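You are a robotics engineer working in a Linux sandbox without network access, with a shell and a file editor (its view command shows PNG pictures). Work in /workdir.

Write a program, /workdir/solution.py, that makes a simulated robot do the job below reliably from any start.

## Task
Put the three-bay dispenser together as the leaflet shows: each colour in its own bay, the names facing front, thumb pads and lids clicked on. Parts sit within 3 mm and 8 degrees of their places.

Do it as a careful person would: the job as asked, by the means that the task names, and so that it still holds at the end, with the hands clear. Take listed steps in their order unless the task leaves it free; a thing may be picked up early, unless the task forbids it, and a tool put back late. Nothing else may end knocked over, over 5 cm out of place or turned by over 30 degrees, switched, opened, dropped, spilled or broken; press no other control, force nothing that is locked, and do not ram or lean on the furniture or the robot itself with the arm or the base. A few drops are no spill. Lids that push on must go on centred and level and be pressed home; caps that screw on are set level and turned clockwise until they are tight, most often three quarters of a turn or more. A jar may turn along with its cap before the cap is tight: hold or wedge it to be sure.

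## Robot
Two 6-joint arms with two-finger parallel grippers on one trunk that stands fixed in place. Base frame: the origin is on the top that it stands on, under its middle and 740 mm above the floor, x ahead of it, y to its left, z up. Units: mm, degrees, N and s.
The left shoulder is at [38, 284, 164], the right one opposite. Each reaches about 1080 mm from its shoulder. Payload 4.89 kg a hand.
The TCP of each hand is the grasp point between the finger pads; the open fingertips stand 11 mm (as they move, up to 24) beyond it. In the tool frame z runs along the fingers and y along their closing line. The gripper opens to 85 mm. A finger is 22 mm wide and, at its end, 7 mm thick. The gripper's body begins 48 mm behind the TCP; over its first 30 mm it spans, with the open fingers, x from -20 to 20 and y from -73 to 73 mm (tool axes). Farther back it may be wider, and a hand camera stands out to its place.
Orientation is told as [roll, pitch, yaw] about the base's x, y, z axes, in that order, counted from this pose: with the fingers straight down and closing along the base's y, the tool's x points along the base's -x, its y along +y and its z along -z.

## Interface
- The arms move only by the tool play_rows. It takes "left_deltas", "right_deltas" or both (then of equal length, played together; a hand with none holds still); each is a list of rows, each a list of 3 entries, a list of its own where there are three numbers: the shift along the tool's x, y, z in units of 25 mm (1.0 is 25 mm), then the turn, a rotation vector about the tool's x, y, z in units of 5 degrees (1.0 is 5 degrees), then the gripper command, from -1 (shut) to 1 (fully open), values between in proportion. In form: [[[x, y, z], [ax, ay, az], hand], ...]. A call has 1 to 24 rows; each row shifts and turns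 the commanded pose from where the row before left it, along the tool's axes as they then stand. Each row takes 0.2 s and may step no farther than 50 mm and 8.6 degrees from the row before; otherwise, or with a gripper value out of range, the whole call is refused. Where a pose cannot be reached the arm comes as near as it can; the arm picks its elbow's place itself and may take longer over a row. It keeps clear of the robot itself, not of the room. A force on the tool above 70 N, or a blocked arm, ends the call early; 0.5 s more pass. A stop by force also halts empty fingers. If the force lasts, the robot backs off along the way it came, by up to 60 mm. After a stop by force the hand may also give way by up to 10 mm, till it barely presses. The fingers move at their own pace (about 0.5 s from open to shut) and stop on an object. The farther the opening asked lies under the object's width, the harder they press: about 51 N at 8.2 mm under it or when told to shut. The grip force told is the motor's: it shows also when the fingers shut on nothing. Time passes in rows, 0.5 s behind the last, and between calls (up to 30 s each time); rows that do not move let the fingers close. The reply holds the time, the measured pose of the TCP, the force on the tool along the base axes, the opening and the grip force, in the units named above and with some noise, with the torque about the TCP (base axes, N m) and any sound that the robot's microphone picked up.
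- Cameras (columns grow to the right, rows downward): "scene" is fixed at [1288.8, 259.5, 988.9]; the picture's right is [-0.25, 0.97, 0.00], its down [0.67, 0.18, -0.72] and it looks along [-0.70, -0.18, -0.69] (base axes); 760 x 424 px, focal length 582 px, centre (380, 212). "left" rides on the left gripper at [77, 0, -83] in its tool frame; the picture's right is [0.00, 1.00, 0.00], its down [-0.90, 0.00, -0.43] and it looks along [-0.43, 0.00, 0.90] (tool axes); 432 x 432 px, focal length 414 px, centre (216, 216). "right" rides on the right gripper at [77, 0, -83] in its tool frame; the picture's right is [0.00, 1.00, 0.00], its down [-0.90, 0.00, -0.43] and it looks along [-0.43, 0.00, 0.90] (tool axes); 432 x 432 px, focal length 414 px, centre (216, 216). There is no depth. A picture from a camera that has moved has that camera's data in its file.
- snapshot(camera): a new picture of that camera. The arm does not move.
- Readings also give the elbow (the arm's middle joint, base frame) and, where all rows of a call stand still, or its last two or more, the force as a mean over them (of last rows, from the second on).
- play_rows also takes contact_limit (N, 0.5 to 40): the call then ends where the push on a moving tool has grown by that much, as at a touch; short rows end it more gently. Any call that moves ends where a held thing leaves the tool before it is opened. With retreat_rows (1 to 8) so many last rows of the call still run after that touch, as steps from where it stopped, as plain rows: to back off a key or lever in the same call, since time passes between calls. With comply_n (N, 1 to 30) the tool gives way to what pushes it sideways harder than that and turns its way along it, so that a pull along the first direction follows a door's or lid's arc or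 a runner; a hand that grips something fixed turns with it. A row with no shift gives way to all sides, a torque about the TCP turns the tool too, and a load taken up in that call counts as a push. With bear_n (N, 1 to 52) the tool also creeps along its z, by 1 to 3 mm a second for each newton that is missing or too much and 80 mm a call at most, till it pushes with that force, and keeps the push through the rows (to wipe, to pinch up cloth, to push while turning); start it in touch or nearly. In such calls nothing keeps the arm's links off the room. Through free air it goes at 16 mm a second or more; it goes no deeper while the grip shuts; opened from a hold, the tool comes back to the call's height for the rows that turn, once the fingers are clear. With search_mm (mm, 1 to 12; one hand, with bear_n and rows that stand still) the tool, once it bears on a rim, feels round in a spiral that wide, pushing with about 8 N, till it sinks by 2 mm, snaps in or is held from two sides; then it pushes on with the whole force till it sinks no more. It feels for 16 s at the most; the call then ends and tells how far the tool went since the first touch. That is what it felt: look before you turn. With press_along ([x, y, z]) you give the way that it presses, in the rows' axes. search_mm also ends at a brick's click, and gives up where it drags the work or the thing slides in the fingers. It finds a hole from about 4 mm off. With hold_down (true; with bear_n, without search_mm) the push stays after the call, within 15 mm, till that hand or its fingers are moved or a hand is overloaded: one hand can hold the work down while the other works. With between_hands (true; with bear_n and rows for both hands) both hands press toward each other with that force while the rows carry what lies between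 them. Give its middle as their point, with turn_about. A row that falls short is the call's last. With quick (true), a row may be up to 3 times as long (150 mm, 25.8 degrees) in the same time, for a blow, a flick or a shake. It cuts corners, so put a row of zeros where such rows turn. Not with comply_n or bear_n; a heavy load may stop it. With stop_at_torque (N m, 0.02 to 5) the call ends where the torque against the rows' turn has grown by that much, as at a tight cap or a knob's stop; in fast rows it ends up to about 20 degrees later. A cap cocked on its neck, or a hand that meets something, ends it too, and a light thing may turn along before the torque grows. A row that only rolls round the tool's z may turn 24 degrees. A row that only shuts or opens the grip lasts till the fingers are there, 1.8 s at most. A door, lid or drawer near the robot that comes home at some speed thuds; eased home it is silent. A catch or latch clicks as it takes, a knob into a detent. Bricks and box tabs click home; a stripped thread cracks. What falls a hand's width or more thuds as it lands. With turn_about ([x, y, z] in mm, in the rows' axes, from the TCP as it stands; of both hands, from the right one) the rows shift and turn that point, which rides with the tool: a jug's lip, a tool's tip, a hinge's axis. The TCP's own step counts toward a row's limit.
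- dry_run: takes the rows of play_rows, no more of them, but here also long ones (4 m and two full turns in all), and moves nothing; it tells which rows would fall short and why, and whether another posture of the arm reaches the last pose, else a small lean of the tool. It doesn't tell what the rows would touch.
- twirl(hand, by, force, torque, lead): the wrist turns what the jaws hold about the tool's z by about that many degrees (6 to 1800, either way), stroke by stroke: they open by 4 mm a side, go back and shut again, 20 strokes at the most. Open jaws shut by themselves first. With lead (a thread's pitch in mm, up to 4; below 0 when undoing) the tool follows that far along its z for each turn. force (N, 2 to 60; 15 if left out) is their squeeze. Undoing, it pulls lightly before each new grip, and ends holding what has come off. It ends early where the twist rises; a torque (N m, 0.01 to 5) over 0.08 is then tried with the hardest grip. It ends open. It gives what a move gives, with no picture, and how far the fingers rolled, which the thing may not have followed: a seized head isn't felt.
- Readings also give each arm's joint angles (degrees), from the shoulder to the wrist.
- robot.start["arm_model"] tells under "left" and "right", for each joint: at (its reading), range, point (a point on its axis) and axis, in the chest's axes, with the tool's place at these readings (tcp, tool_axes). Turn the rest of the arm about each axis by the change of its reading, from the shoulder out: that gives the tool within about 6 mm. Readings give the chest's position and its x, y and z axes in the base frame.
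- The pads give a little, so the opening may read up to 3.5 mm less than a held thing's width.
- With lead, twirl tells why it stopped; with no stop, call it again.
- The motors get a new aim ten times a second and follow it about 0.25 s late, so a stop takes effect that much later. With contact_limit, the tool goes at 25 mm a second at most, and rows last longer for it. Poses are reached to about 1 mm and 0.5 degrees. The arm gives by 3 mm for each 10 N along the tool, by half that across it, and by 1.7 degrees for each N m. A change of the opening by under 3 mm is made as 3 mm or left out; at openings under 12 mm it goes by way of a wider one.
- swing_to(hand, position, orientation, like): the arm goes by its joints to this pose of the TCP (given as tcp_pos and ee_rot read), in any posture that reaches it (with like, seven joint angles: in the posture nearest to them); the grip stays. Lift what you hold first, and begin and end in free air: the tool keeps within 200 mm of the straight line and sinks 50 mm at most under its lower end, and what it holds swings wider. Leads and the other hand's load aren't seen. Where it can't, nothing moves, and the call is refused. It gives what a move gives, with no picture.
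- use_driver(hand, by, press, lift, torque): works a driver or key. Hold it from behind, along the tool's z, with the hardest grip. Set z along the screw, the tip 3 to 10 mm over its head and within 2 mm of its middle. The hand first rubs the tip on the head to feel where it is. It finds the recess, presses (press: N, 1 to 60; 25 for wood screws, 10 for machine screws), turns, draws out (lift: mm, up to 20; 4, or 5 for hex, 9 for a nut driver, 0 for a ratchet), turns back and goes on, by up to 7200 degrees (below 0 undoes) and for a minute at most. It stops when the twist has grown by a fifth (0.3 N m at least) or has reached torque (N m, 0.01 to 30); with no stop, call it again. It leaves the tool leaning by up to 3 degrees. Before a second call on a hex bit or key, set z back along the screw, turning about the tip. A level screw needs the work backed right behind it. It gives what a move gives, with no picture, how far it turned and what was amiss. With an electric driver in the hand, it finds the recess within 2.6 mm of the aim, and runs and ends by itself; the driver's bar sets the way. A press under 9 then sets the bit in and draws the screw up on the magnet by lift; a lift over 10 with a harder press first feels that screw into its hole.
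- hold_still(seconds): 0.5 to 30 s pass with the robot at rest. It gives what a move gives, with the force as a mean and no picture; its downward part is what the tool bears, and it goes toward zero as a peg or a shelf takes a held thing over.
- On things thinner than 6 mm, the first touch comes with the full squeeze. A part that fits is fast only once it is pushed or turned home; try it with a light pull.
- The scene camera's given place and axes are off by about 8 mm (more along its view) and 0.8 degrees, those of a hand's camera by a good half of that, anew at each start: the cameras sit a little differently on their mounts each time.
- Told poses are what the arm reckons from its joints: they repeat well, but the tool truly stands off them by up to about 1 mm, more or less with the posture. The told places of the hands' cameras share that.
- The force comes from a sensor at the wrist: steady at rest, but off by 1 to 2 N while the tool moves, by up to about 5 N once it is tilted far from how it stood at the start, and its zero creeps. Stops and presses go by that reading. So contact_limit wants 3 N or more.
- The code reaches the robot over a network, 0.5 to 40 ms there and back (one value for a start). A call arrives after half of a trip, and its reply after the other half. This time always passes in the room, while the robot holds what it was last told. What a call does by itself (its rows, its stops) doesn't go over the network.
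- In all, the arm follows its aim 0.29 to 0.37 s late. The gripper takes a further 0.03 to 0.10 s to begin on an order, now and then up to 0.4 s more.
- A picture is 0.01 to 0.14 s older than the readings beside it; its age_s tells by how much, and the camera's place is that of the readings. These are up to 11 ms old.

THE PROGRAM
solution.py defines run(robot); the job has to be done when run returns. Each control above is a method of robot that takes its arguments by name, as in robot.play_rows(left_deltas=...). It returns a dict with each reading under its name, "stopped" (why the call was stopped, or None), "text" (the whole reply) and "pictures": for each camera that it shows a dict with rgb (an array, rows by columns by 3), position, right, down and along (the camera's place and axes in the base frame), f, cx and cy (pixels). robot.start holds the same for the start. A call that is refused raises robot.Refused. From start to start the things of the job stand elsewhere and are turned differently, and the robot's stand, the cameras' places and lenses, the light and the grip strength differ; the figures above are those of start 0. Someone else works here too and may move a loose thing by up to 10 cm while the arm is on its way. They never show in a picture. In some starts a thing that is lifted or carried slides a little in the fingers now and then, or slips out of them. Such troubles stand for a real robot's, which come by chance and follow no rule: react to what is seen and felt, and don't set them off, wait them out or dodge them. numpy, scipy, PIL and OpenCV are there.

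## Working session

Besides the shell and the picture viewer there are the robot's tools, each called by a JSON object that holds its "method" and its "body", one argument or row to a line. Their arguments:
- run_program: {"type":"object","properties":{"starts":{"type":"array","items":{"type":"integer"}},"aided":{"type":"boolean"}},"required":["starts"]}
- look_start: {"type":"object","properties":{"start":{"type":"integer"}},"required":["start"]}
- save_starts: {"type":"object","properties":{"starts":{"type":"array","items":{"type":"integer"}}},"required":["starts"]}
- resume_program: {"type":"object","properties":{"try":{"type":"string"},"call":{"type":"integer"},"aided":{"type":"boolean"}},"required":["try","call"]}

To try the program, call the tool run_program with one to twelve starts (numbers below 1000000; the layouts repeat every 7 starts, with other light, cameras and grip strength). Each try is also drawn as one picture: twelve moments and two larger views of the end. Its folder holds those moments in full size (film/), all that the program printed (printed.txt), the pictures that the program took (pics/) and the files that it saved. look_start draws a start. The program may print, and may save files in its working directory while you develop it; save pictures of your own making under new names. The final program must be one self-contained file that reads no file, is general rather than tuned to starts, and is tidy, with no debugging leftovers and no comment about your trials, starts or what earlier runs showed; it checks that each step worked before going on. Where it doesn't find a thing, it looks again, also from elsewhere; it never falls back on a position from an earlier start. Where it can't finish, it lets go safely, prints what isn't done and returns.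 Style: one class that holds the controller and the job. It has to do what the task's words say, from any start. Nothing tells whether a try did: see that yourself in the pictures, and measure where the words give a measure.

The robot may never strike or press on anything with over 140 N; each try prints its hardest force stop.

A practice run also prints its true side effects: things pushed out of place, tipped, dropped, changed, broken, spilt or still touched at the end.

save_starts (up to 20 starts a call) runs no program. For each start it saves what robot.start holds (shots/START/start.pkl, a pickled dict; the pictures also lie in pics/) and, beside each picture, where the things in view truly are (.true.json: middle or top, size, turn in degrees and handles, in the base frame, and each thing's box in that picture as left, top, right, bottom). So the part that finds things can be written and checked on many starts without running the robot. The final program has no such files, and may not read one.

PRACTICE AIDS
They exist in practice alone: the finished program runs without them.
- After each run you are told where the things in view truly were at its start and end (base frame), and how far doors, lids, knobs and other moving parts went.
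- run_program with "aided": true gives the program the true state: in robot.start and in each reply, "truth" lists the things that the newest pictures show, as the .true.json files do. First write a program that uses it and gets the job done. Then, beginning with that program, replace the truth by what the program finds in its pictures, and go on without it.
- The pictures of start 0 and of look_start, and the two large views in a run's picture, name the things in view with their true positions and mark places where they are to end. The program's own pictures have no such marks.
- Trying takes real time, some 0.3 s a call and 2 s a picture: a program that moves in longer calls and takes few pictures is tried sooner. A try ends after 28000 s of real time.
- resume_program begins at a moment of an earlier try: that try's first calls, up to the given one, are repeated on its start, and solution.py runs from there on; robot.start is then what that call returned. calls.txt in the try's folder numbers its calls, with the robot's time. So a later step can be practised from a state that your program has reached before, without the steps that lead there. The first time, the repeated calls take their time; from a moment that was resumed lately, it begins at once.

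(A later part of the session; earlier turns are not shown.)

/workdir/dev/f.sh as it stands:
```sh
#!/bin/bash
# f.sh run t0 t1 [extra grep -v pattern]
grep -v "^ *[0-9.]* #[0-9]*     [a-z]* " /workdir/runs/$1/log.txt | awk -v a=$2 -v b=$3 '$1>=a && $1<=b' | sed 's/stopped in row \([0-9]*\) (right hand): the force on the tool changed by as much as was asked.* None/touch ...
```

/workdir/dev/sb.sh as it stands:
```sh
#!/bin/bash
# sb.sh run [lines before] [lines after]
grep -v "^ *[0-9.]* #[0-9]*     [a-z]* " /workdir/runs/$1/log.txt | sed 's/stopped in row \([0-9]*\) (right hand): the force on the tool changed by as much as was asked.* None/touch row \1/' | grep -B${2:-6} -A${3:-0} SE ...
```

View /workdir/runs/019_start5/film.png

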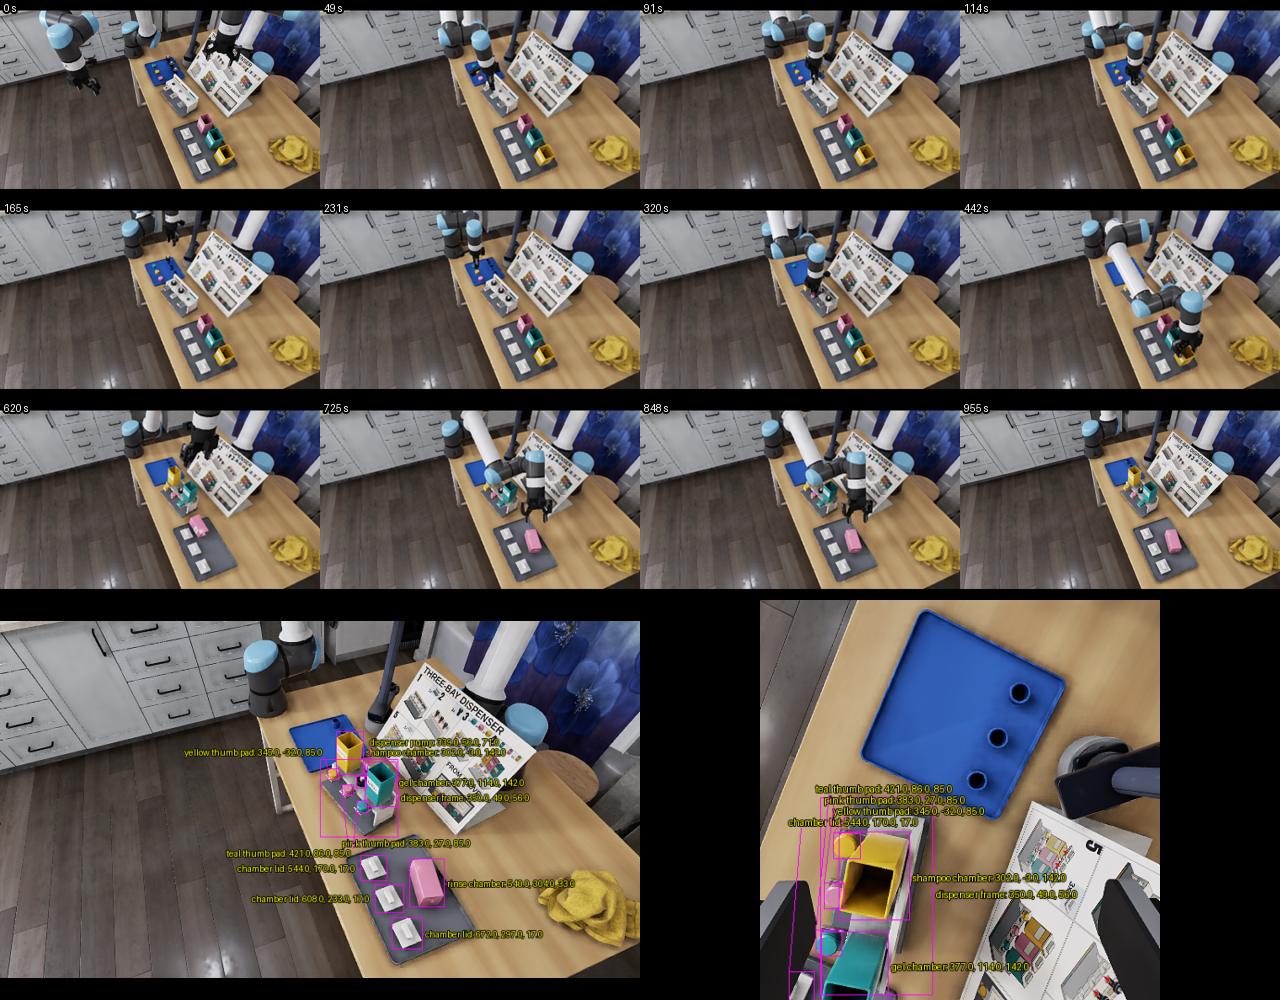

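```bash
cd /workdir && dev/f.sh 019_start0 770 800 "rank\|look\["; grep -A8 "parts " runs/019_start0/log.txt | awk '$1>790 && $1<870' | cut -c1-170 | head -12; ls runs/019_start0/film; echo; dev/f.sh 019_start10 720 990 "rank\|look\["
```

```text
 770.9 #603   follow[87] chamber True 114/114 moved [-0.4  0.7  0. ] [-0.   0.   0.3] at [536.8 233.7  54.6] err [-0.2  0.7  0.6] lean 0.0/0 yaw 44.9/45.0
 776.6 #608   follow[88] chamber True 97/98 moved [ 0.1  0.1 -0.1] [-0.   0.  -0.1] at [536.9 233.8  54.5] err [-0.1  0.8  0.5] lean 0.0/0 yaw 44.8/45.0
 782.8 #613  picked chamber w 50.0 hold [ 0.9  0.  93.6]
 787.6 #616 DROP chamber 5 15 [497.6 203.2  53.9] in frame [250.5 -36.2  53.9]
 787.6 #616 SETBACK RuntimeError('DROP chamber z54') ['insert']
 799.2 #630 ===== chamber 0 cpu 209
 799.2 #630 parts True 3 leaflet [258.3 174. ]
 799.2 #630     chamber teal 1.00 ['0/0', '116/116', '110/114'] at [502.  197.9  53. ] err [ 2.  -1.1 -1. ] lean 0.0/0 yaw 48.7/48.0
 799.2 #630     chamber yellow 0.46 ['0/0', '60/110', '36/116'] at [687.1 115.2  28.3] err [-425.9  774.2  743.3] lean 90.0/90 yaw -44.8/73.0
 799.2 #630     lid None 1.00 ['0/0', '66/68', '66/66'] at [545.7  96.8  15.5] err [ 1.7 -2.2 -1.5] lean 0.0/0 yaw 44.8/45.0
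 799.2 #630     lid None 1.00 ['0/0', '65/66', '66/66'] at [610.  160.2  15.5] err [ 2.  -2.8 -1.5] lean 0.0/0 yaw 44.7/45.0
 799.2 #630     lid None 1.00 ['0/0', '59/62', '66/66'] at [673.8 223.3  15.5] err [ 1.8 -2.7 -1.5] lean 0.0/0 yaw 44.8/45.0
 799.2 #630 ===== chamber 0 cpu 209
 832.7 #634   look[92] chamber heading 45 elev 66
 832.7 #634   rank 4 best 19 rival 2 sup [0.6] at [677.5 103.1  27.2] err [-435.5  762.1  742.2] lean 89.9/90 yaw 140.3/73.0
00_0s.png
01_50s.png
02_93s.png
03_131s.png
04_184s.png
05_293s.png
06_456s.png
07_626s.png
08_873s.png
09_1030s.png
10_1248s.png
11_1406s.png

 721.2 #611 DROP lid 12 21 [462.5 134.1 216. ] in frame [107.2 -29.  216. ]
 721.2 #611 SETBACK RuntimeError('DROP lid z216') ['insert']
 732.0 #625 ===== lid 1 cpu 94
 751.7 #634  examined lid None ['62/66', '54/66'] at [566.1 105.3  20.8] err [0.1 1.3 7.8] lean 4.3/180 yaw 74.1/-106.0
 751.7 #636  plan grasps 2 dry 0 ('w', 14, 'tilt', 0, 'skew', 0, 'yaw 74 -> 49', 'lean 0', '[360.7  81.7 185. ]')
 759.1 #640   follow[93] lid True 46/52 moved [-0.1 -0.7 -0. ] [-0.   0.1  0.8] at [566.  104.6  20.8] err [-0.   0.6  7.8] lean 4.3/180 yaw 74.9/-106.0
 763.5 #643    ! play_rows touch row 8 [1.1, -0.3, 1.0]
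 763.5 #643 SETBACK RuntimeError('the hand met something') ['pick', 'pick', 'move', 'glide', 'glide']
 775.5 #657 ===== lid 2 cpu 97
 785.6 #665  examined lid None ['68/68', '68/68'] at [564.4 105.5  11.5] lean 179.7 yaw -152.3
 785.6 #665  plan grasps 2 dry 0 None
 793.4 #668  plan grasps 2 dry 0 None
 793.4 #668  plan grasps 72 dry 0 None
 793.4 #668  plan grasps 864 dry 0 None
 793.4 #670  plan grasps 60 dry 0 ('w', 58, 'tilt', 180, 'skew', 0, 'yaw -16 -> -16', 'lean 180', '[531.6 186.3  29.1]')
 803.1 #674   follow[99] lid True 68/68 moved [ 0.1 -0.3 -0.1] [ 0. -0.  0.] at [564.5 105.2  11.4] lean 179.7 yaw -152.3
 808.7 #679   follow[100] lid True 60/70 moved [ 0.1  0.2 -0.3] [-0.  -0.   0.1] at [564.6 105.4  11.1] lean 179.7 yaw -152.2
 815.0 #684    GLIDE short (array([-0.8,  0.8, -9.3]), array([-0.9,  0.1, -0.2]))
 815.0 #684 SETBACK RuntimeError('the arm fell short') ['turn_over', 'turn_over', 'pick', 'pick', 'move']
 818.8 #689   follow[101] lid True 49/69 moved [ 0.6 -0.4 -0. ] [ 1.4 -0.3 -0.5] at [565.3 105.   31.4] err [ 0.3  0.  -1.6] lean 178.8/178 yaw 101.9/-106.0
 824.5 #693    ! play_rows touch row 10 [0.3, -0.9, 1.2]
 826.1 #695   push 4 -> 3.4 click False 3.4:1(-1,-0) 3.4:3(-1,-1) 3.4:1(-0,-0) xy [ 1.1 -0.4]
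 843.2 #715 ===== lid 0 cpu 113
 868.9 #728  examined lid None ['78/79', '75/77', '68/68'] at [565.3 105.6  11.1] err [-0.7  0.6 -1.9] lean 179.6/180 yaw 160.0/-106.0
 868.9 #728  plan grasps 2 dry 0 None
 877.7 #732  plan grasps 2 dry 0 None
 877.7 #732  plan grasps 72 dry 0 None
 877.7 #732  plan grasps 864 dry 0 None
 877.7 #734  plan grasps 60 dry 0 ('w', 58, 'tilt', 180, 'skew', 0, 'yaw -17 -> -17', 'lean 180', '[496.4 223.   29.1]')
 887.4 #738   follow[109] lid True 68/68 moved [-0.1 -0.3 -0.1] [ 0.   0.  -0.1] at [565.3 105.4  11.1] err [-0.7  0.4 -1.9] lean 179.6/180 yaw 160.1/-106.0
 893.0 #743   follow[110] lid True 57/69 moved [ 0.3 -0.2 -0.2] [ 0.  -0.   0.1] at [565.5 105.2  10.8] err [-0.5  0.2 -2.2] lean 179.6/180 yaw 160.1/-106.0
 899.1 #748    GLIDE short (array([-0.9,  0.4, -9.2]), array([-1.3,  0. , -0.3]))
 899.1 #748 SETBACK RuntimeError('the arm fell short') ['turn_over', 'turn_over', 'pick', 'pick', 'move']
 902.9 #753   follow[111] lid True 43/69 moved [ 2.9 -0.8  0.8] [1.5 0.2 0.4] at [568.4 104.8  31.5] err [ 0.4  0.8 -1.5] lean 178.7/179 yaw 21.6/-109.0
 907.8 #757    ! play_rows touch row 6 [0.8, -0.1, 0.9]
 909.7 #759   push 4 -> 14.8 click False 14.6:1(0,0) 14.8:3(-0,0) 14.8:1(-0,0) xy [-0.  -0.3]
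 926.4 #779 ===== lid 1 cpu 151
 964.3 #787  examined lid None ['77/78', '70/78'] at [583.8 105.7  13.3] err [-1.2  0.7 -0.7] lean 144.0/144 yaw -111.0/-111.0
 964.3 #787  plan grasps 2 dry 0 None
 969.1 #790  plan grasps 2 dry 0 None
 969.1 #790  plan grasps 72 dry 0 None
 969.1 #793  plan grasps 864 dry 0 ('w', 58, 'tilt', 120, 'skew', 0, 'yaw -21 -> -60', 'lean 60', '[589.2  96.3  22.7]')
 973.9 #797   follow[118] lid True 63/83 moved [ 1.5 -0.3  0. ] [ 0.   0.1 -0.2] at [585.3 105.4  13.3] err [ 0.3  0.4 -0.7] lean 144.0/144 yaw -110.8/-111.0
 979.7 #802   follow[119] lid False 23/78 moved [0. 0. 0.] [-0. -0. -0.] at [585.3 105.4  13.3] err [ 0.3  0.4 -0.7] lean 144.0/144 yaw -110.8/-111.0
 979.7 #802 SETBACK RuntimeError('the lid is no longer where it was') ['turn_over', 'turn_over', 'pick', 'pick']
```

```bash
cd /workdir && dev/f.sh 019_start6 600 990 "rank\|look\[\|plan.*None"
```

```text
 604.6 #515 DROP chamber 17 25 [395.9  49.9 213.1] in frame [ 84.2   7.5 213.1]
 604.6 #515 SETBACK RuntimeError('DROP chamber z213') ['insert']
 651.3 #535 ===== chamber 0 cpu 112
 680.8 #537    ! play_rows  thud [0.5, -0.1, 0.3]
 713.4 #553  examined chamber yellow ['35/115', '30/80', '29/65', '28/77'] at [438.3  82.5 -15.1] err [-185.7 -121.5  -54.1] lean 88.7/90 yaw 155.3/51.0
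 713.4 #553 SETBACK RuntimeError('the chamber could not be made out where it was expected') ['examine', 'examine']
 769.1 #575 ===== chamber 0 cpu 213
 825.0 #592  NOT PLAIN
 825.0 #592  examined chamber yellow ['115/117', '115/116', '116/116', '116/116'] at [624.3 203.7  38.2] err [ 0.3 -0.3 -0.8] lean 90.0/90 yaw 123.3/51.0
 825.0 #594  plan awkward_grasps 60 dry 0 ('w', 50.5, 'tilt', -60, 'skew', 12, 'yaw -41 -> -30', 'lean 0', '[538.8 232.8   4. ]')
 834.6 #598   follow[89] chamber True 114/117 moved [0.6 0.2 0.1] [-0. -0. -0.] at [624.8 203.9  38.2] err [ 0.8 -0.1 -0.8] lean 90.0/90 yaw 123.2/51.0
 842.0 #602    ! play_rows touch row 16 [0.1, 0.5, 1.7]
 842.0 #602 SETBACK RuntimeError('the hand met something') ['turn_over', 'turn_over', 'pick', 'pick', 'move', 'glide', 'glide']
 857.8 #623 ===== chamber 0 cpu 277
 915.5 #640  examined chamber yellow ['115/116', '116/116', '115/117', '101/116'] at [624.4 203.6  38.4] err [ 0.4 -0.4 -0.6] lean 90.0/90 yaw 123.3/51.0
 923.0 #646  plan awkward_grasps 36 dry 0 ('w', 50.5, 'tilt', 90, 'skew', -12, 'yaw 141 -> 30', 'lean 90', '[582.1 258.   33.2]')
 931.2 #650   follow[98] chamber True 114/116 moved [-0.8 -0.7 -0.3] [-0. -0. -0.] at [623.6 202.9  38.1] err [-0.4 -1.1 -0.9] lean 90.0/90 yaw 123.3/51.0
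 937.8 #655   follow[99] chamber True 70/73 moved [-0.3  0.1 -0.1] [-0. -0. -0.] at [623.3 203.   38. ] err [-0.7 -1.  -1. ] lean 90.0/90 yaw 123.3/51.0
 944.4 #660  picked chamber w 49.9 hold [-20.3   0.   18.3]
 949.8 #664   follow[100] chamber False 12/73 moved [0. 0. 0.] [ 0. -0. -0.] at [538.4 233.   58.9] err [ 1.4  0.  -6.1] lean 90.0/84 yaw 30.2/27.0
 949.8 #664   held, searched: 65/76 at [537.3 233.2  64. ] err [ 0.3  0.2 -1. ] lean 83.8/84 yaw 29.9/27.0
 956.5 #668    ! play_rows touch row 12 [0.3, -0.4, 1.1]
 959.2 #671   push 4 -> 2.1 click False 2.0:1(-0,-0) 2.0:1(-0,0) 2.1:3(0,0) 2.4:-0(-0,0) xy [ 0.7 -0.5]
 974.0 #681  examined chamber yellow ['73/142', '90/116'] at [540.1 233.   32.5] err [ 1.1 -0.  -0.5] lean 90.0/90 yaw 30.0/-150.0
 974.0 #683  plan grasps 1 dry 0 ('w', 50.5, 'tilt', 40, 'skew', 0, 'yaw 30 -> 45', 'lean 0', '[285.  -54.6  92. ]')
 983.1 #687   follow[103] chamber False 10/114 moved [0. 0. 0.] [-0. -0.  0.] at [540.1 233.   32.5] err [-49.9 -38.   -0.5] lean 90.0/90 yaw 30.0/-153.0
 983.1 #687 SETBACK RuntimeError('the chamber is no longer where it was') ['pick', 'pick']
```

```bash
cd /workdir && dev/f.sh 019_start0 600 770 "rank\|look\[\|plan.*None" | grep -v "    follow.*True" | head -50; dev/f.sh 019_start6 983 1200 "rank\|plan.*None" | head -20; dev/f.sh 019_start3 445 660 "rank\|look\[\|plan.*None" | head -40
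```

```text
 602.1 #490    ! play_rows touch row 4 [0.6, -0.7, 0.8]
 605.4 #494    ! play_rows  snap [-2.0, -2.2, 21.9]
 606.2 #495   push 60 -> -1.4 click True 0.0:1(0,-0) -0.2:7(-1,-2) -0.3:12(-2,-3) -0.4:17(-3,-4) -1.4:22(-2,-2) -1.2:2(0,-0) xy [-0.6 -0.2]
 608.8 #498   follow[69] frame True 173/183 moved [-0.  -0.4  0. ] [-0.  0.  0.] at [324.4  20.9  56. ] err [ 0.4  0.9 -0. ] lean 0.0/0 yaw 55.0/55.0
 608.8 #498   follow[69] pad True 31/38 moved [-0.7 -0.1 -0.1] [-0. -0. -0.] at [396.4  55.7  85.3] err [0.4 0.7 0.3] lean 0.0/0 yaw 84.8/132.0
 608.8 #498 ===== chamber 0 cpu 109
 619.9 #506  examined chamber yellow ['141/143', '99/99'] at [600.9 296.9  54.4] err [-0.1 -0.1  0.4] lean 0.0/0 yaw 44.5/45.0
 619.9 #508  plan grasps 1 dry 1 ('w', 50.5, 'tilt', -10, 'skew', 0, 'yaw 45 -> 55', 'lean 0', '[273.8 -29.   92. ]')
 624.0 #512   follow[72] chamber True 115/115 moved [-0.2  0.4  0. ] [-0.   0.   0.1] at [600.7 297.3  54.4] err [-0.3  0.3  0.4] lean 0.0/0 yaw 44.6/45.0
 629.8 #517   follow[73] chamber True 85/85 moved [ 0.1  0.2 -0.2] [-0.   0.  -0.1] at [600.8 297.5  54.2] err [-0.2  0.5  0.2] lean 0.0/0 yaw 44.6/45.0
 636.0 #522  picked chamber w 50.0 hold [14.9  0.  94.2]
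 644.8 #526    ! hold_still  thud, thud [0.8, -0.3, -0.2]
 644.8 #526 DROP chamber 22 27 [337.   25.  146.4] in frame [ 10.5  -8.  146.4]
 644.8 #526 SETBACK RuntimeError('DROP chamber z146') ['insert']
 655.0 #540 parts False 3 leaflet [258.3 174. ]
 687.5 #544 parts False 4 leaflet [258.3 174. ]
 701.4 #548 ===== chamber 1 cpu 170
 720.7 #556  examined chamber pink ['143/143', '143/143'] at [473.4 169.5  54.2] err [-0.6 -0.5  0.2] lean 0.0/0 yaw 44.6/45.0
 720.7 #558  plan grasps 1 dry 0 ('w', 50.5, 'tilt', 0, 'skew', 0, 'yaw 45 -> 55', 'lean 0', '[313.9  28.3  92. ]')
 727.2 #562   follow[81] chamber True 114/114 moved [-0.1  0.8  0.1] [-0.   0.   0.3] at [473.3 170.3  54.3] err [-0.7  0.3  0.3] lean 0.0/0 yaw 44.9/45.0
 733.0 #567   follow[82] chamber True 98/98 moved [-0.2  0.1  0.1] [-0.  0. -0.] at [473.2 170.4  54.4] err [-0.8  0.4  0.4] lean 0.0/0 yaw 44.9/45.0
 739.1 #572  picked chamber w 50.0 hold [ 0.   0.  93.1]
 743.8 #576   follow[83] chamber True 73/77 moved [-0.7 -0.  -0.1] [-0.3  0.2 -0.3] at [316.1  25.8 176.2] err [ 0.1 -0.2  0.2] lean 0.2/0 yaw 54.4/55.0
 743.8 #576   follow[83] frame True 167/175 moved [-0.9 -1.2  0. ] [-0.   0.  -0.2] at [323.5  19.8  56. ] err [-0.5 -0.2  0. ] lean 0.0/0 yaw 54.7/55.0
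 751.1 #581    ! play_rows touch row 8 [0.4, -0.5, 0.8]
 755.2 #586   push 14 -> 0.5 click False 0.6:2(-0,0) 0.6:6(-1,-0) 0.5:8(-2,-0) 0.5:10(-0,1) 0.5:13(-2,-0) 0.5:1(-1,0) xy [-0.   0.8]
 757.6 #589   follow[84] frame True 190/198 moved [-0.2 -0.1  0. ] [-0.  0. -0.] at [323.3  19.7  56. ] err [-0.7 -0.3  0. ] lean 0.0/0 yaw 54.7/55.0
 757.6 #589   follow[84] chamber True 97/101 moved [0.1 0.4 0.1] [-0.3  0.3 -0.1] at [313.3  27.5 142.1] err [-0.7  0.5  0.1] lean 0.4/0 yaw 54.6/55.0
 757.6 #589 ===== chamber 2 cpu 173
 766.5 #597  examined chamber teal ['143/143', '113/114'] at [537.2 233.   54.6] err [ 0.2 -0.   0.6] lean 0.0/0 yaw 44.6/45.0
 766.5 #599  plan grasps 1 dry 0 ('w', 50.5, 'tilt', 0, 'skew', 0, 'yaw 45 -> 55', 'lean 0', '[353.3  84.2  92. ]')
 983.1 #687   follow[103] chamber False 10/114 moved [0. 0. 0.] [-0. -0.  0.] at [540.1 233.   32.5] err [-49.9 -38.   -0.5] lean 90.0/90 yaw 30.0/-153.0
 983.1 #687 SETBACK RuntimeError('the chamber is no longer where it was') ['pick', 'pick']
1032.1 #709   look[108] frame heading 104 elev 53
1038.2 #725   look[109] frame heading -10 elev 80
1043.1 #729   look[110] frame heading 76 elev 52
1043.1 #729 frame False False
1060.9 #737   look[112] frame heading 105 elev 52
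1066.5 #741   look[113] frame heading -10 elev 52
1073.7 #748   look[114] frame heading 166 elev 52
1073.7 #748 frame False False
1090.4 #756   look[116] frame heading 104 elev 52
1095.5 #760   look[117] frame heading 7 elev 66
1099.2 #764   look[118] frame heading -38 elev 66
1099.2 #764 frame False False
1117.8 #772   look[120] frame heading 105 elev 52
1120.5 #776   look[121] frame heading 105 elev 52
1125.7 #780   look[122] frame heading 10 elev 66
1125.7 #780 frame False False
1143.4 #788   look[124] frame heading 105 elev 52
1146.1 #792   look[125] frame heading 104 elev 52
 450.1 #387 DROP chamber 21 26 [375.7  89.  142.5] in frame [ 15.1   6.7 142.5]
 450.1 #387 SETBACK RuntimeError('DROP chamber z143') ['insert']
 460.9 #401 ===== chamber 1 cpu 77
 499.3 #409  examined chamber pink ['143/143', '121/125'] at [460.6 258.5  54.8] err [-0.4  0.5  0.8] lean 0.0/0 yaw 43.5/44.0
 499.3 #411  plan grasps 1 dry 0 ('w', 50.5, 'tilt', 0, 'skew', 0, 'yaw 44 -> 49', 'lean 0', '[361.2  81.7  92. ]')
 506.3 #415   follow[57] chamber True 114/114 moved [-0.4  0.3  0. ] [-0. -0. -0.] at [460.2 258.7  54.8] err [-0.8  0.7  0.8] lean 0.0/0 yaw 43.5/44.0
 512.2 #420   follow[58] chamber True 93/94 moved [-0.  -0.1 -0.3] [-0.   0.   0.1] at [460.2 258.7  54.5] err [-0.8  0.7  0.5] lean 0.0/0 yaw 43.6/44.0
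 515.4 #422  picked chamber w 50.0 hold [ 0.2  0.  93.1]
 520.4 #425    GLIDE short (array([ 1.7, -3. ,  7.7]), array([0.2, 0.7, 0.1]))
 520.4 #425 SETBACK RuntimeError('the arm fell short') ['insert', 'insert', 'travel', 'move']
 521.9 #426    GLIDE short (array([-2.6,  3.2, -9.5]), array([-0.6, -1.6, -0.3]))
 527.6 #431   follow[59] chamber False 18/94 moved [0. 0. 0.] [ 0. -0.  0.] at [460.9 258.6  79.9] err [-5.1 -4.4 -2.1] lean 0.3/13 yaw 43.5/44.0
 527.6 #431   held, searched: 84/88 at [465.2 263.3  82. ] err [-0.8  0.3 -0. ] lean 12.7/13 yaw 43.4/44.0
 534.5 #435    ! play_rows touch row 12 [-0.2, -0.2, 1.6]
 536.2 #437   push 4 -> 3.0 click False 3.1:2(-0,1) 3.0:3(0,1) 3.1:1(0,0) xy [-0.3  0.3]
 591.4 #465 ===== chamber 2 cpu 162
 633.9 #474  examined chamber teal ['143/143', '114/114'] at [525.6 320.8  54.5] err [-0.4  0.8  0.5] lean 0.0/0 yaw 43.8/44.0
 633.9 #476  plan grasps 1 dry 0 ('w', 50.5, 'tilt', -10, 'skew', 0, 'yaw 44 -> 46', 'lean 0', '[413.5  63.6  92. ]')
 641.1 #480   follow[68] chamber True 115/115 moved [-0.   0.4  0.1] [ 0.   0.  -0.3] at [525.6 321.2  54.6] err [-0.4  1.2  0.6] lean 0.0/0 yaw 43.5/44.0
 643.9 #482   follow[69] chamber True 69/74 moved [-0.2  0.1 -0. ] [ 0.   0.  -0.1] at [525.4 321.2  54.6] err [-0.6  1.2  0.6] lean 0.0/0 yaw 43.4/44.0
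 650.3 #487  picked chamber w 50.0 hold [15.1  0.  94.2]
 657.4 #490 DROP chamber 16 20 [445.  105.1 185. ] in frame [121.7  19.1 185. ]
 657.4 #490 SETBACK RuntimeError('DROP chamber z185') ['insert']
```

View /workdir/runs/019_start6/film.png

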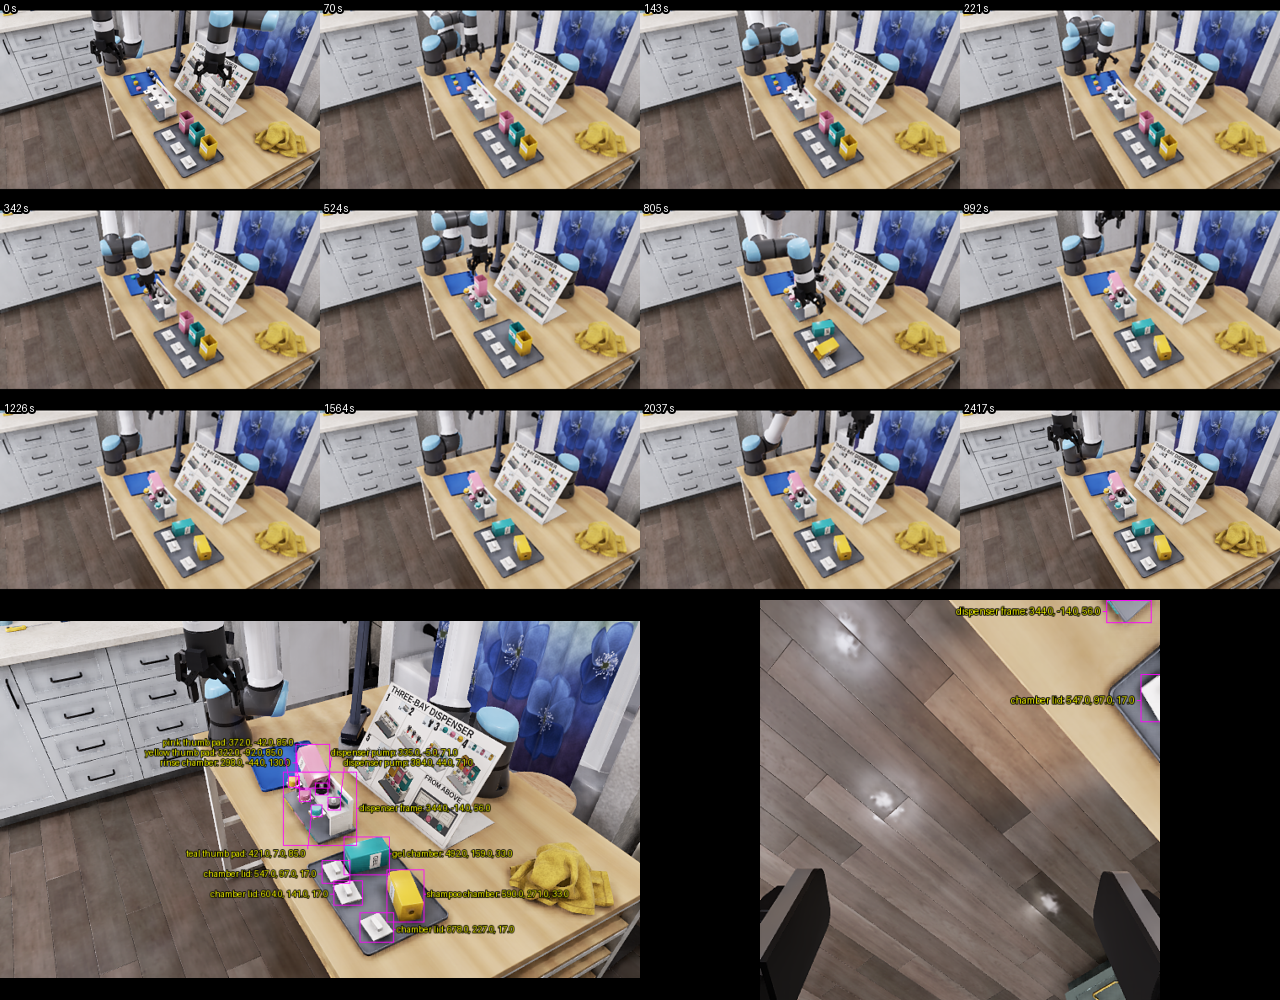

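```bash
cd /workdir && cat dev/show2.py; dev/f.sh 019_start9 745 1000 "rank\|look\[\|plan.*None" | head -30; grep -A4 "parts " runs/019_start3/log.txt | awk '$1>455 && $1<465 || $1>1000 && $1<1080' | cut -c1-170 | head -22; python3 dev/show2.py 019_start10:100 019_start10:118 019_start10:119 019_start3:54 019_start9:117 019_start9:120
```

```text
# show2.py run:n run:n ... : marked shots from several runs
import sys,pickle,cv2,numpy as np
ims=[]; s=1.0 if len(sys.argv)>5 else 1.4; cache={}
for a in sys.argv[1:]:
    r,n=a.split(':'); n=int(n)
    if r not in cache: cache[r]=pickle.load(open(f'/workdir/runs/{r}/data.pkl','rb'))
    sh=cache[r][n]; im=cv2.resize(np.asarray(sh['picture']['rgb']),None,fx=s,fy=s,interpolation=cv2.INTER_CUBIC)
    for k,c,pose,px,b in sh['marks']:
        for p,ok in zip(px,b): cv2.circle(im,tuple(np.round(((p+.5)*s-.5)*16).astype(int)),16,(0,255,0) if ok else (255,0,0),-1,cv2.LINE_AA,4)
    im=im[::-1,::-1].copy(); cv2.putText(im,f"{r[-2:]} {n} {sh['caller']} {sh['t']}",(5,18),0,.55,(255,255,0),2); ims.append(im)
cols=2 if len(ims)<5 else 3 if len(ims)<7 or len(ims)==9 else 4
while len(ims)%cols: ims.append(ims[0]*0)
cv2.imwrite('/tmp/m.png',np.vstack([np.hstack(ims[i:i+cols]) for i in range(0,len(ims),cols)])[...,::-1])
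 745.8 #626  picked lid w 14.0 hold [ 0.1  0.  36.9]
 748.0 #628    ! play_rows stopped in row 7 (right hand): the held thing left the tool; the commanded pose is now the measured one None [0.9, 0.3, 0.0]
 750.5 #629 DROP lid 13 22 [426.9  64.2 216.9] in frame [105.3  14.3 216.9]
 750.5 #629 SETBACK RuntimeError('DROP lid z217') ['insert']
 762.6 #643 ===== lid 1 cpu 104
 775.4 #651  examined lid None ['66/66', '66/66'] at [560.5 104.6  16.6] err [ 0.5 -0.4 -0.4] lean 0.0/0 yaw 46.2/46.0
 775.4 #653  plan grasps 2 dry 0 ('w', 14, 'tilt', 0, 'skew', 0, 'yaw 46 -> 25', 'lean 0', '[332.5  18.5 185. ]')
 780.8 #657   follow[100] lid True 51/51 moved [ 0.1  0.3 -0. ] [-0.   0.   0.1] at [560.5 104.9  16.6] err [ 0.5 -0.1 -0.4] lean 0.0/0 yaw 46.3/46.0
 786.5 #662   follow[101] lid True 41/41 moved [ 0.3 -0.  -0.1] [ 0.  0. -0.] at [560.8 104.9  16.5] err [ 0.8 -0.1 -0.5] lean 0.0/0 yaw 46.3/46.0
 792.4 #667  picked lid w 14.0 hold [-0.6  0.  37.1]
 799.2 #670 DROP lid 15 18 [363.7  35.5 216.1] in frame [ 35.9  14.8 216.1]
 799.2 #670 SETBACK RuntimeError('DROP lid z216') ['insert']
 810.1 #684 ===== lid 2 cpu 143
 861.9 #700  examined lid None ['0/4', '0/5', '0/7', '0/1'] at [247.5  13.2  23.1] err [-121.5  -29.8 -181.9] lean 133.9/0 yaw 11.9/33.0
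 861.9 #700 SETBACK RuntimeError('the lid could not be made out where it was expected') ['examine', 'examine']
 880.5 #718 ===== lid 0 cpu 209
 924.3 #726  examined lid None ['6/12', '7/7'] at [375.8  51.4 100.6] err [   6.8    8.4 -104.4] lean 135.2/0 yaw -147.6/33.0
 924.3 #726 SETBACK RuntimeError('the lid could not be made out where it was expected') ['examine', 'examine']
 941.0 #744 ===== lid 1 cpu 259
 992.3 #760  NOT PLAIN
 992.3 #760  examined lid None ['19/31', '31/31', '18/30', '30/30'] at [404.6  60.7  10.6] err [  35.6   17.7 -194.4] lean 180.0/0 yaw 5.4/33.0
 992.3 #760 SETBACK RuntimeError('there is no way to take the lid') ['turn_over', 'turn_over']
 460.9 #401 parts True 3 leaflet [280.2 195.5]
 460.9 #401     chamber pink 0.94 ['0/0', '102/114', '116/124'] at [461.3 258.7  53. ] err [ 0.3  0.7 -1. ] lean 0.0/0 yaw 43.4/44.0
 460.9 #401     chamber teal 0.95 ['0/0', '41/43', '98/107'] at [527.  321.1  53. ] err [ 1.   1.1 -1. ] lean 0.0/0 yaw 43.7/44.0
 460.9 #401     chamber yellow 0.65 ['0/0', '39/45', '4/51'] at [435.1 145.7  53. ] err [  9.1  49.7 -68. ] lean 0.0/61 yaw 70.0/140.0
 460.9 #401     lid None 1.00 ['0/0', '68/68', '66/66'] at [597.1 247.8  15.5] err [ 1.1 -0.2 -1.5] lean 0.0/0 yaw 43.1/44.0
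1008.7 #750 parts True 3 leaflet [280.2 195.5]
1008.7 #750     lid None 1.00 ['0/0', '68/68', '66/66'] at [599.4 247.9  15.5] err [ 1.4 -0.1 -1.5] lean 0.0/0 yaw 39.2/40.0
1008.7 #750     lid None 1.00 ['0/0', '27/35', '67/67'] at [661.4 310.7  15.5] err [ 0.4  0.7 -1.5] lean 0.0/0 yaw 43.6/44.0
1008.7 #750     lid None 0.82 ['34/37', '27/31', '0/0'] at [331.5 -80.6  15.5] err [ -52.5 -126.6 -189.5] lean 0.0/0 yaw 137.9/48.0
1008.7 #750 ===== lid 2 cpu 243
1032.1 #772 parts True 4 leaflet [280.2 195.5]
1032.1 #772     lid None 1.00 ['0/0', '68/68', '66/66', '67/67'] at [599.4 247.9  15.5] err [ 1.4 -0.1 -1.5] lean 0.0/0 yaw 39.2/40.0
1032.1 #772     lid None 1.00 ['0/0', '18/28', '67/67', '68/68'] at [661.4 310.7  15.5] err [ 0.4  0.7 -1.5] lean 0.0/0 yaw 43.6/44.0
1032.1 #772     lid None 0.87 ['41/47', '0/53', '0/0', '0/0'] at [310.5 -97.3  97.5] err [ -73.5 -143.3 -107.5] lean 0.0/0 yaw 136.4/48.0
1032.1 #772 ===== lid 0 cpu 271
```

View /tmp/m.png

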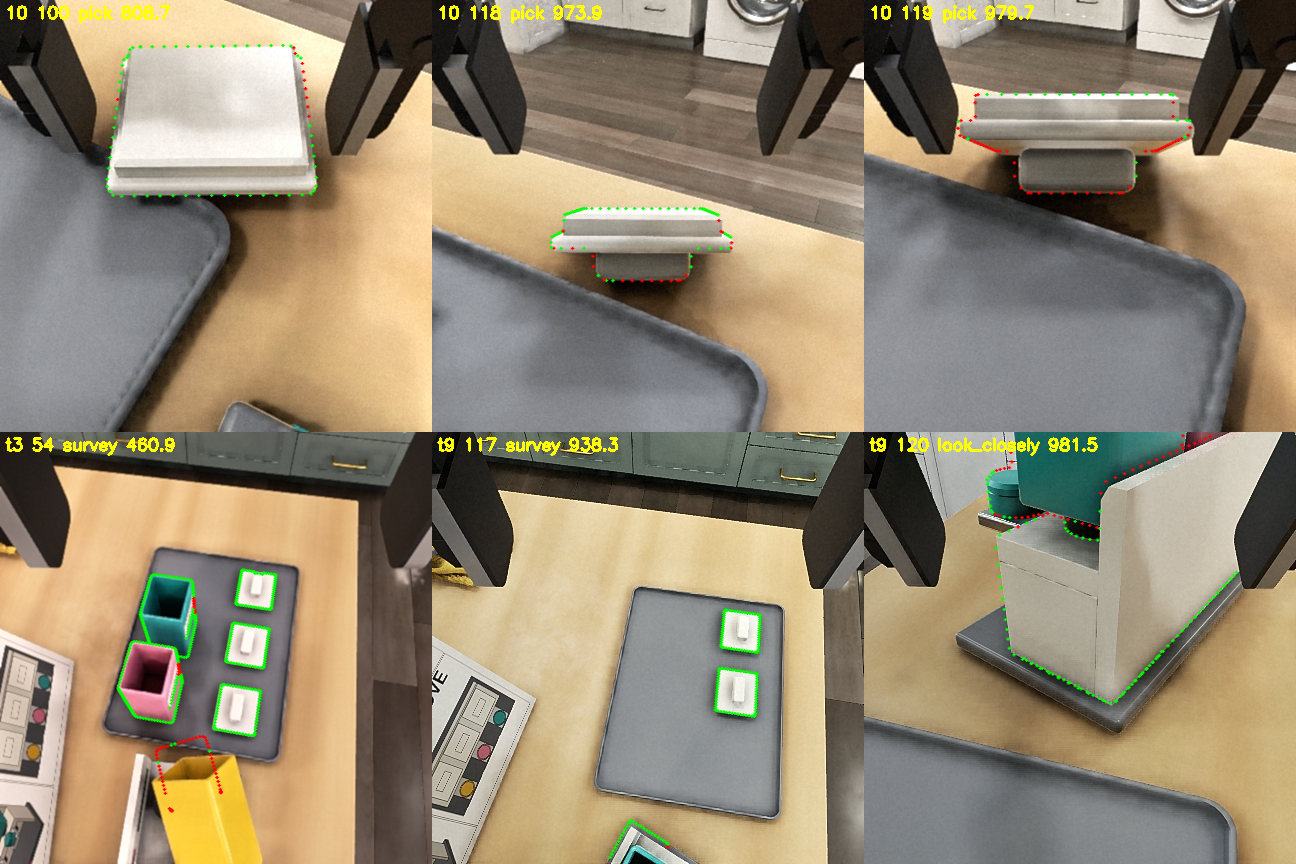

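```bash
cd /workdir && dev/f.sh 019_start1 728 900 "rank\|look\[" | head -40; echo; dev/f.sh 019_start4 1022 1200 "rank\|look\[\|plan.*None" | head -24; echo; dev/sb.sh 019_start0 5 | sed -n '8,16p'
```

```text
 730.1 #650 DROP lid 4 17 [548.8 138.6  47.7] in frame [263.6  -2.2  47.7]
 730.1 #650 SETBACK RuntimeError('DROP lid z48') ['insert']
 741.7 #664 ===== lid 1 cpu 75
 750.3 #672  examined lid None ['59/66', '41/66'] at [325.4  -4.8 197.1] err [55.4 40.2 -0.9] lean 2.3/0 yaw 35.9/36.0
 750.3 #673   follow[107] frame True 263/307 moved [-0.1 -0.4  0. ] [ 0.  -0.   0.3] at [334.1 -14.9  56. ] err [ 1.1 -0.9  0. ] lean 0.0/0 yaw 36.3/36.0
 750.3 #673   follow[107] lid True 34/66 moved [ 0.1 -0.6 -0. ] [ 0.   0.  -0.1] at [325.5  -5.4 197.1] err [55.5 39.6 -0.9] lean 2.3/0 yaw 35.8/36.0
 762.1 #682   push 60 -> -7.3 click False -2.0:-0(0,0) -4.3:0(0,0) -7.3:0(1,1) -7.2:-0(1,1) xy [ 0.1 -0.2]
 764.7 #685   follow[108] frame True 253/302 moved [-0.1  0.1  0. ] [ 0. -0.  0.] at [333.9 -14.8  56. ] err [ 0.9 -0.8  0. ] lean 0.0/0 yaw 36.3/36.0
 764.7 #685   follow[108] lid True 39/66 moved [ 0.3  0.2 -0.6] [ 0.1  0.1 -0.4] at [325.9  -5.3 196.4] err [55.9 39.7 -1.6] lean 2.4/0 yaw 35.4/36.0
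 764.7 #685 SETBACK RuntimeError('the lid did not click') []
 778.5 #703 ===== lid 2 cpu 80
 789.3 #711  examined lid None ['63/67', '66/66'] at [671.9 226.4  17. ] err [-0.1  0.4 -0. ] lean 0.0/0 yaw 45.1/45.0
 789.3 #713  plan grasps 2 dry 0 ('w', 14, 'tilt', -10, 'skew', 0, 'yaw 45 -> 37', 'lean 0', '[382.8  37.1 185. ]')
 795.8 #717   follow[115] lid True 60/60 moved [ 0.1 -0.2 -0. ] [-0.   0.  -0.1] at [672.  226.2  17. ] err [-0.   0.2 -0. ] lean 0.0/0 yaw 45.0/45.0
 801.1 #722   follow[116] lid True 39/51 moved [ 0.2  0.1 -0.1] [-0.  -0.   0.1] at [672.2 226.3  16.9] err [ 0.2  0.3 -0.1] lean 0.0/0 yaw 45.1/45.0
 806.5 #727  picked lid w 14.1 hold [ 4.4  0.  38.4]
 812.2 #731   follow[117] lid True 59/65 moved [ 0.5 -0.1 -0.1] [-0.1  0.1  0.1] at [383.6  36.8 223.6] err [ 0.6 -0.2  0.6] lean 0.1/0 yaw 36.8/37.0
 812.2 #731   follow[117] frame True 58/71 moved [0.4 0.4 0. ] [-0.   0.  -0.3] at [334.4 -14.4  56. ] err [ 1.4 -0.4  0. ] lean 0.0/0 yaw 36.0/36.0
 816.3 #734    ! play_rows touch row 6 [0.9, 0.6, 1.4]
 819.5 #738    ! play_rows  snap [0.3, -0.4, 16.2]
 820.3 #739   push 22 -> 0.5 click True 1.9:1(-0,-0) 1.8:4(-1,-1) 1.6:11(-0,-0) 1.5:13(-1,-1) 0.5:16(-1,-1) 0.8:1(0,0) xy [-1.1 -0.5]
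 822.7 #742   follow[118] frame True 53/54 moved [-0.2 -0.6 -0. ] [-0.  -0.   0.4] at [334.1 -15.1  56. ] err [ 1.1 -1.1  0. ] lean 0.0/0 yaw 36.4/36.0
 822.7 #742   follow[118] lid True 61/67 moved [-0.6 -0.2  0.3] [ 0.   0.1 -0.1] at [382.9  37.  197.8] err [ 0.9  0.  -0.2] lean 0.1/0 yaw 36.3/36.0
 822.7 #742 ===== lid 1 cpu 82
 831.8 #750  examined lid None ['51/51', '51/51'] at [270.9 -45.1 198.5] err [ 0.9 -0.1  0.5] lean 0.0/0 yaw 35.8/36.0
 831.8 #750  plan grasps 2 dry 0 None
 836.9 #753  plan grasps 2 dry 0 None
 836.9 #753  plan grasps 26 dry 0 None
 836.9 #753  plan grasps 378 dry 0 None
 836.9 #753  plan grasps 24 dry 0 None
 836.9 #753  plan awkward_grasps 26 dry 0 None
 836.9 #753  plan awkward_grasps 378 dry 0 None
 836.9 #753  plan awkward_grasps 24 dry 0 None
 836.9 #753 SETBACK RuntimeError('there is no way to take the lid') ['turn_over', 'turn_over']
 848.5 #765 ===== lid 1 cpu 88
 863.5 #777  examined lid None ['44/44', '66/66', '55/57'] at [270.6 -45.2 198.1] err [ 0.6 -0.2  0.1] lean 0.0/0 yaw 35.7/36.0
 863.5 #777  plan grasps 2 dry 0 None
 869.4 #780  plan grasps 2 dry 0 None
 869.4 #780  plan grasps 26 dry 0 None
 869.4 #780  plan grasps 378 dry 0 None

1023.5 #839 DROP lid 9 14 [407.  169.8 193.3] in frame [136.9   4.9 193.3]
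1023.5 #839 SETBACK RuntimeError('DROP lid z193') ['insert']
1035.5 #853 ===== lid 2 cpu 142
1044.5 #857  examined lid None ['1/1'] at [336.2 157.9  23.2] err [ -52.8 -182.1   -0.8] lean 135.0/54 yaw -129.9/-124.0
1044.5 #857 SETBACK RuntimeError('the lid could not be made out where it was expected') ['examine', 'examine']
1061.5 #875 ===== lid 2 cpu 174
1103.7 #884  examined lid None ['2/10', '17/19'] at [323.4  95.2 101.6] err [ 20.4  13.2 -96.4] lean 130.7/0 yaw 56.4/44.0
1103.7 #884 SETBACK RuntimeError('there is no place from which to look at the lid') ['examine', 'examine', 'look_closely', 'look_closely']
1121.2 #902 ===== lid 2 cpu 226
1176.4 #918  NOT PLAIN
1176.4 #918  examined lid None ['29/29', '43/43', '28/28', '27/27'] at [388.5 340.6  23.8] err [-0.5  0.6 -0.2] lean 51.0/54 yaw 56.5/-124.0
1176.4 #920  plan grasps 60 dry 0 ('w', 14, 'tilt', 0, 'skew', 0, 'yaw 57 -> -30', 'lean 0', '[525.8 192.9   4. ]')
1183.2 #924   follow[145] lid True 22/22 moved [0.2 0.4 0. ] [0. 0. 0.] at [388.6 341.   23.8] err [-0.4  1.  -0.2] lean 51.0/54 yaw 56.6/-124.0
1188.7 #928    ! play_rows touch row 9 [0.6, 2.9, 0.7]
1188.7 #928 SETBACK RuntimeError('the hand met something') ['turn_over', 'turn_over', 'pick', 'pick', 'move', 'glide', 'glide']

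 269.3 #205  plan grasps 288 dry 0 None
 269.3 #205  plan grasps 24 dry 0 None
 269.3 #208  plan awkward_grasps 288 dry 0 ('w', 19, 'tilt', 75, 'skew', 15, 'yaw -19 -> -90', 'lean 77', '[ 180.2 -203.4   11. ]')
 282.4 #212   follow[33] pump True 82/93 moved [ 0.4  0.6 -0.1] [0.1 0.  0. ] at [ 269.9 -114.9   13.9] err [-0.1  0.1 -1.1] lean 77.9/78 yaw -18.0/-99.0
 288.5 #216    ! play_rows touch row 11 [0.5, -0.8, 1.2]
 288.5 #216 SETBACK RuntimeError('the hand met something') ['turn_over', 'turn_over', 'pick', 'pick', 'move', 'glide', 'glide']
--
 624.0 #512   follow[72] chamber True 115/115 moved [-0.2  0.4  0. ] [-0.   0.   0.1] at [600.7 297.3  54.4] err [-0.3  0.3  0.4] lean 0.0/0 yaw 44.6/45.0
 629.8 #517   follow[73] chamber True 85/85 moved [ 0.1  0.2 -0.2] [-0.   0.  -0.1] at [600.8 297.5  54.2] err [-0.2  0.5  0.2] lean 0.0/0 yaw 44.6/45.0
```

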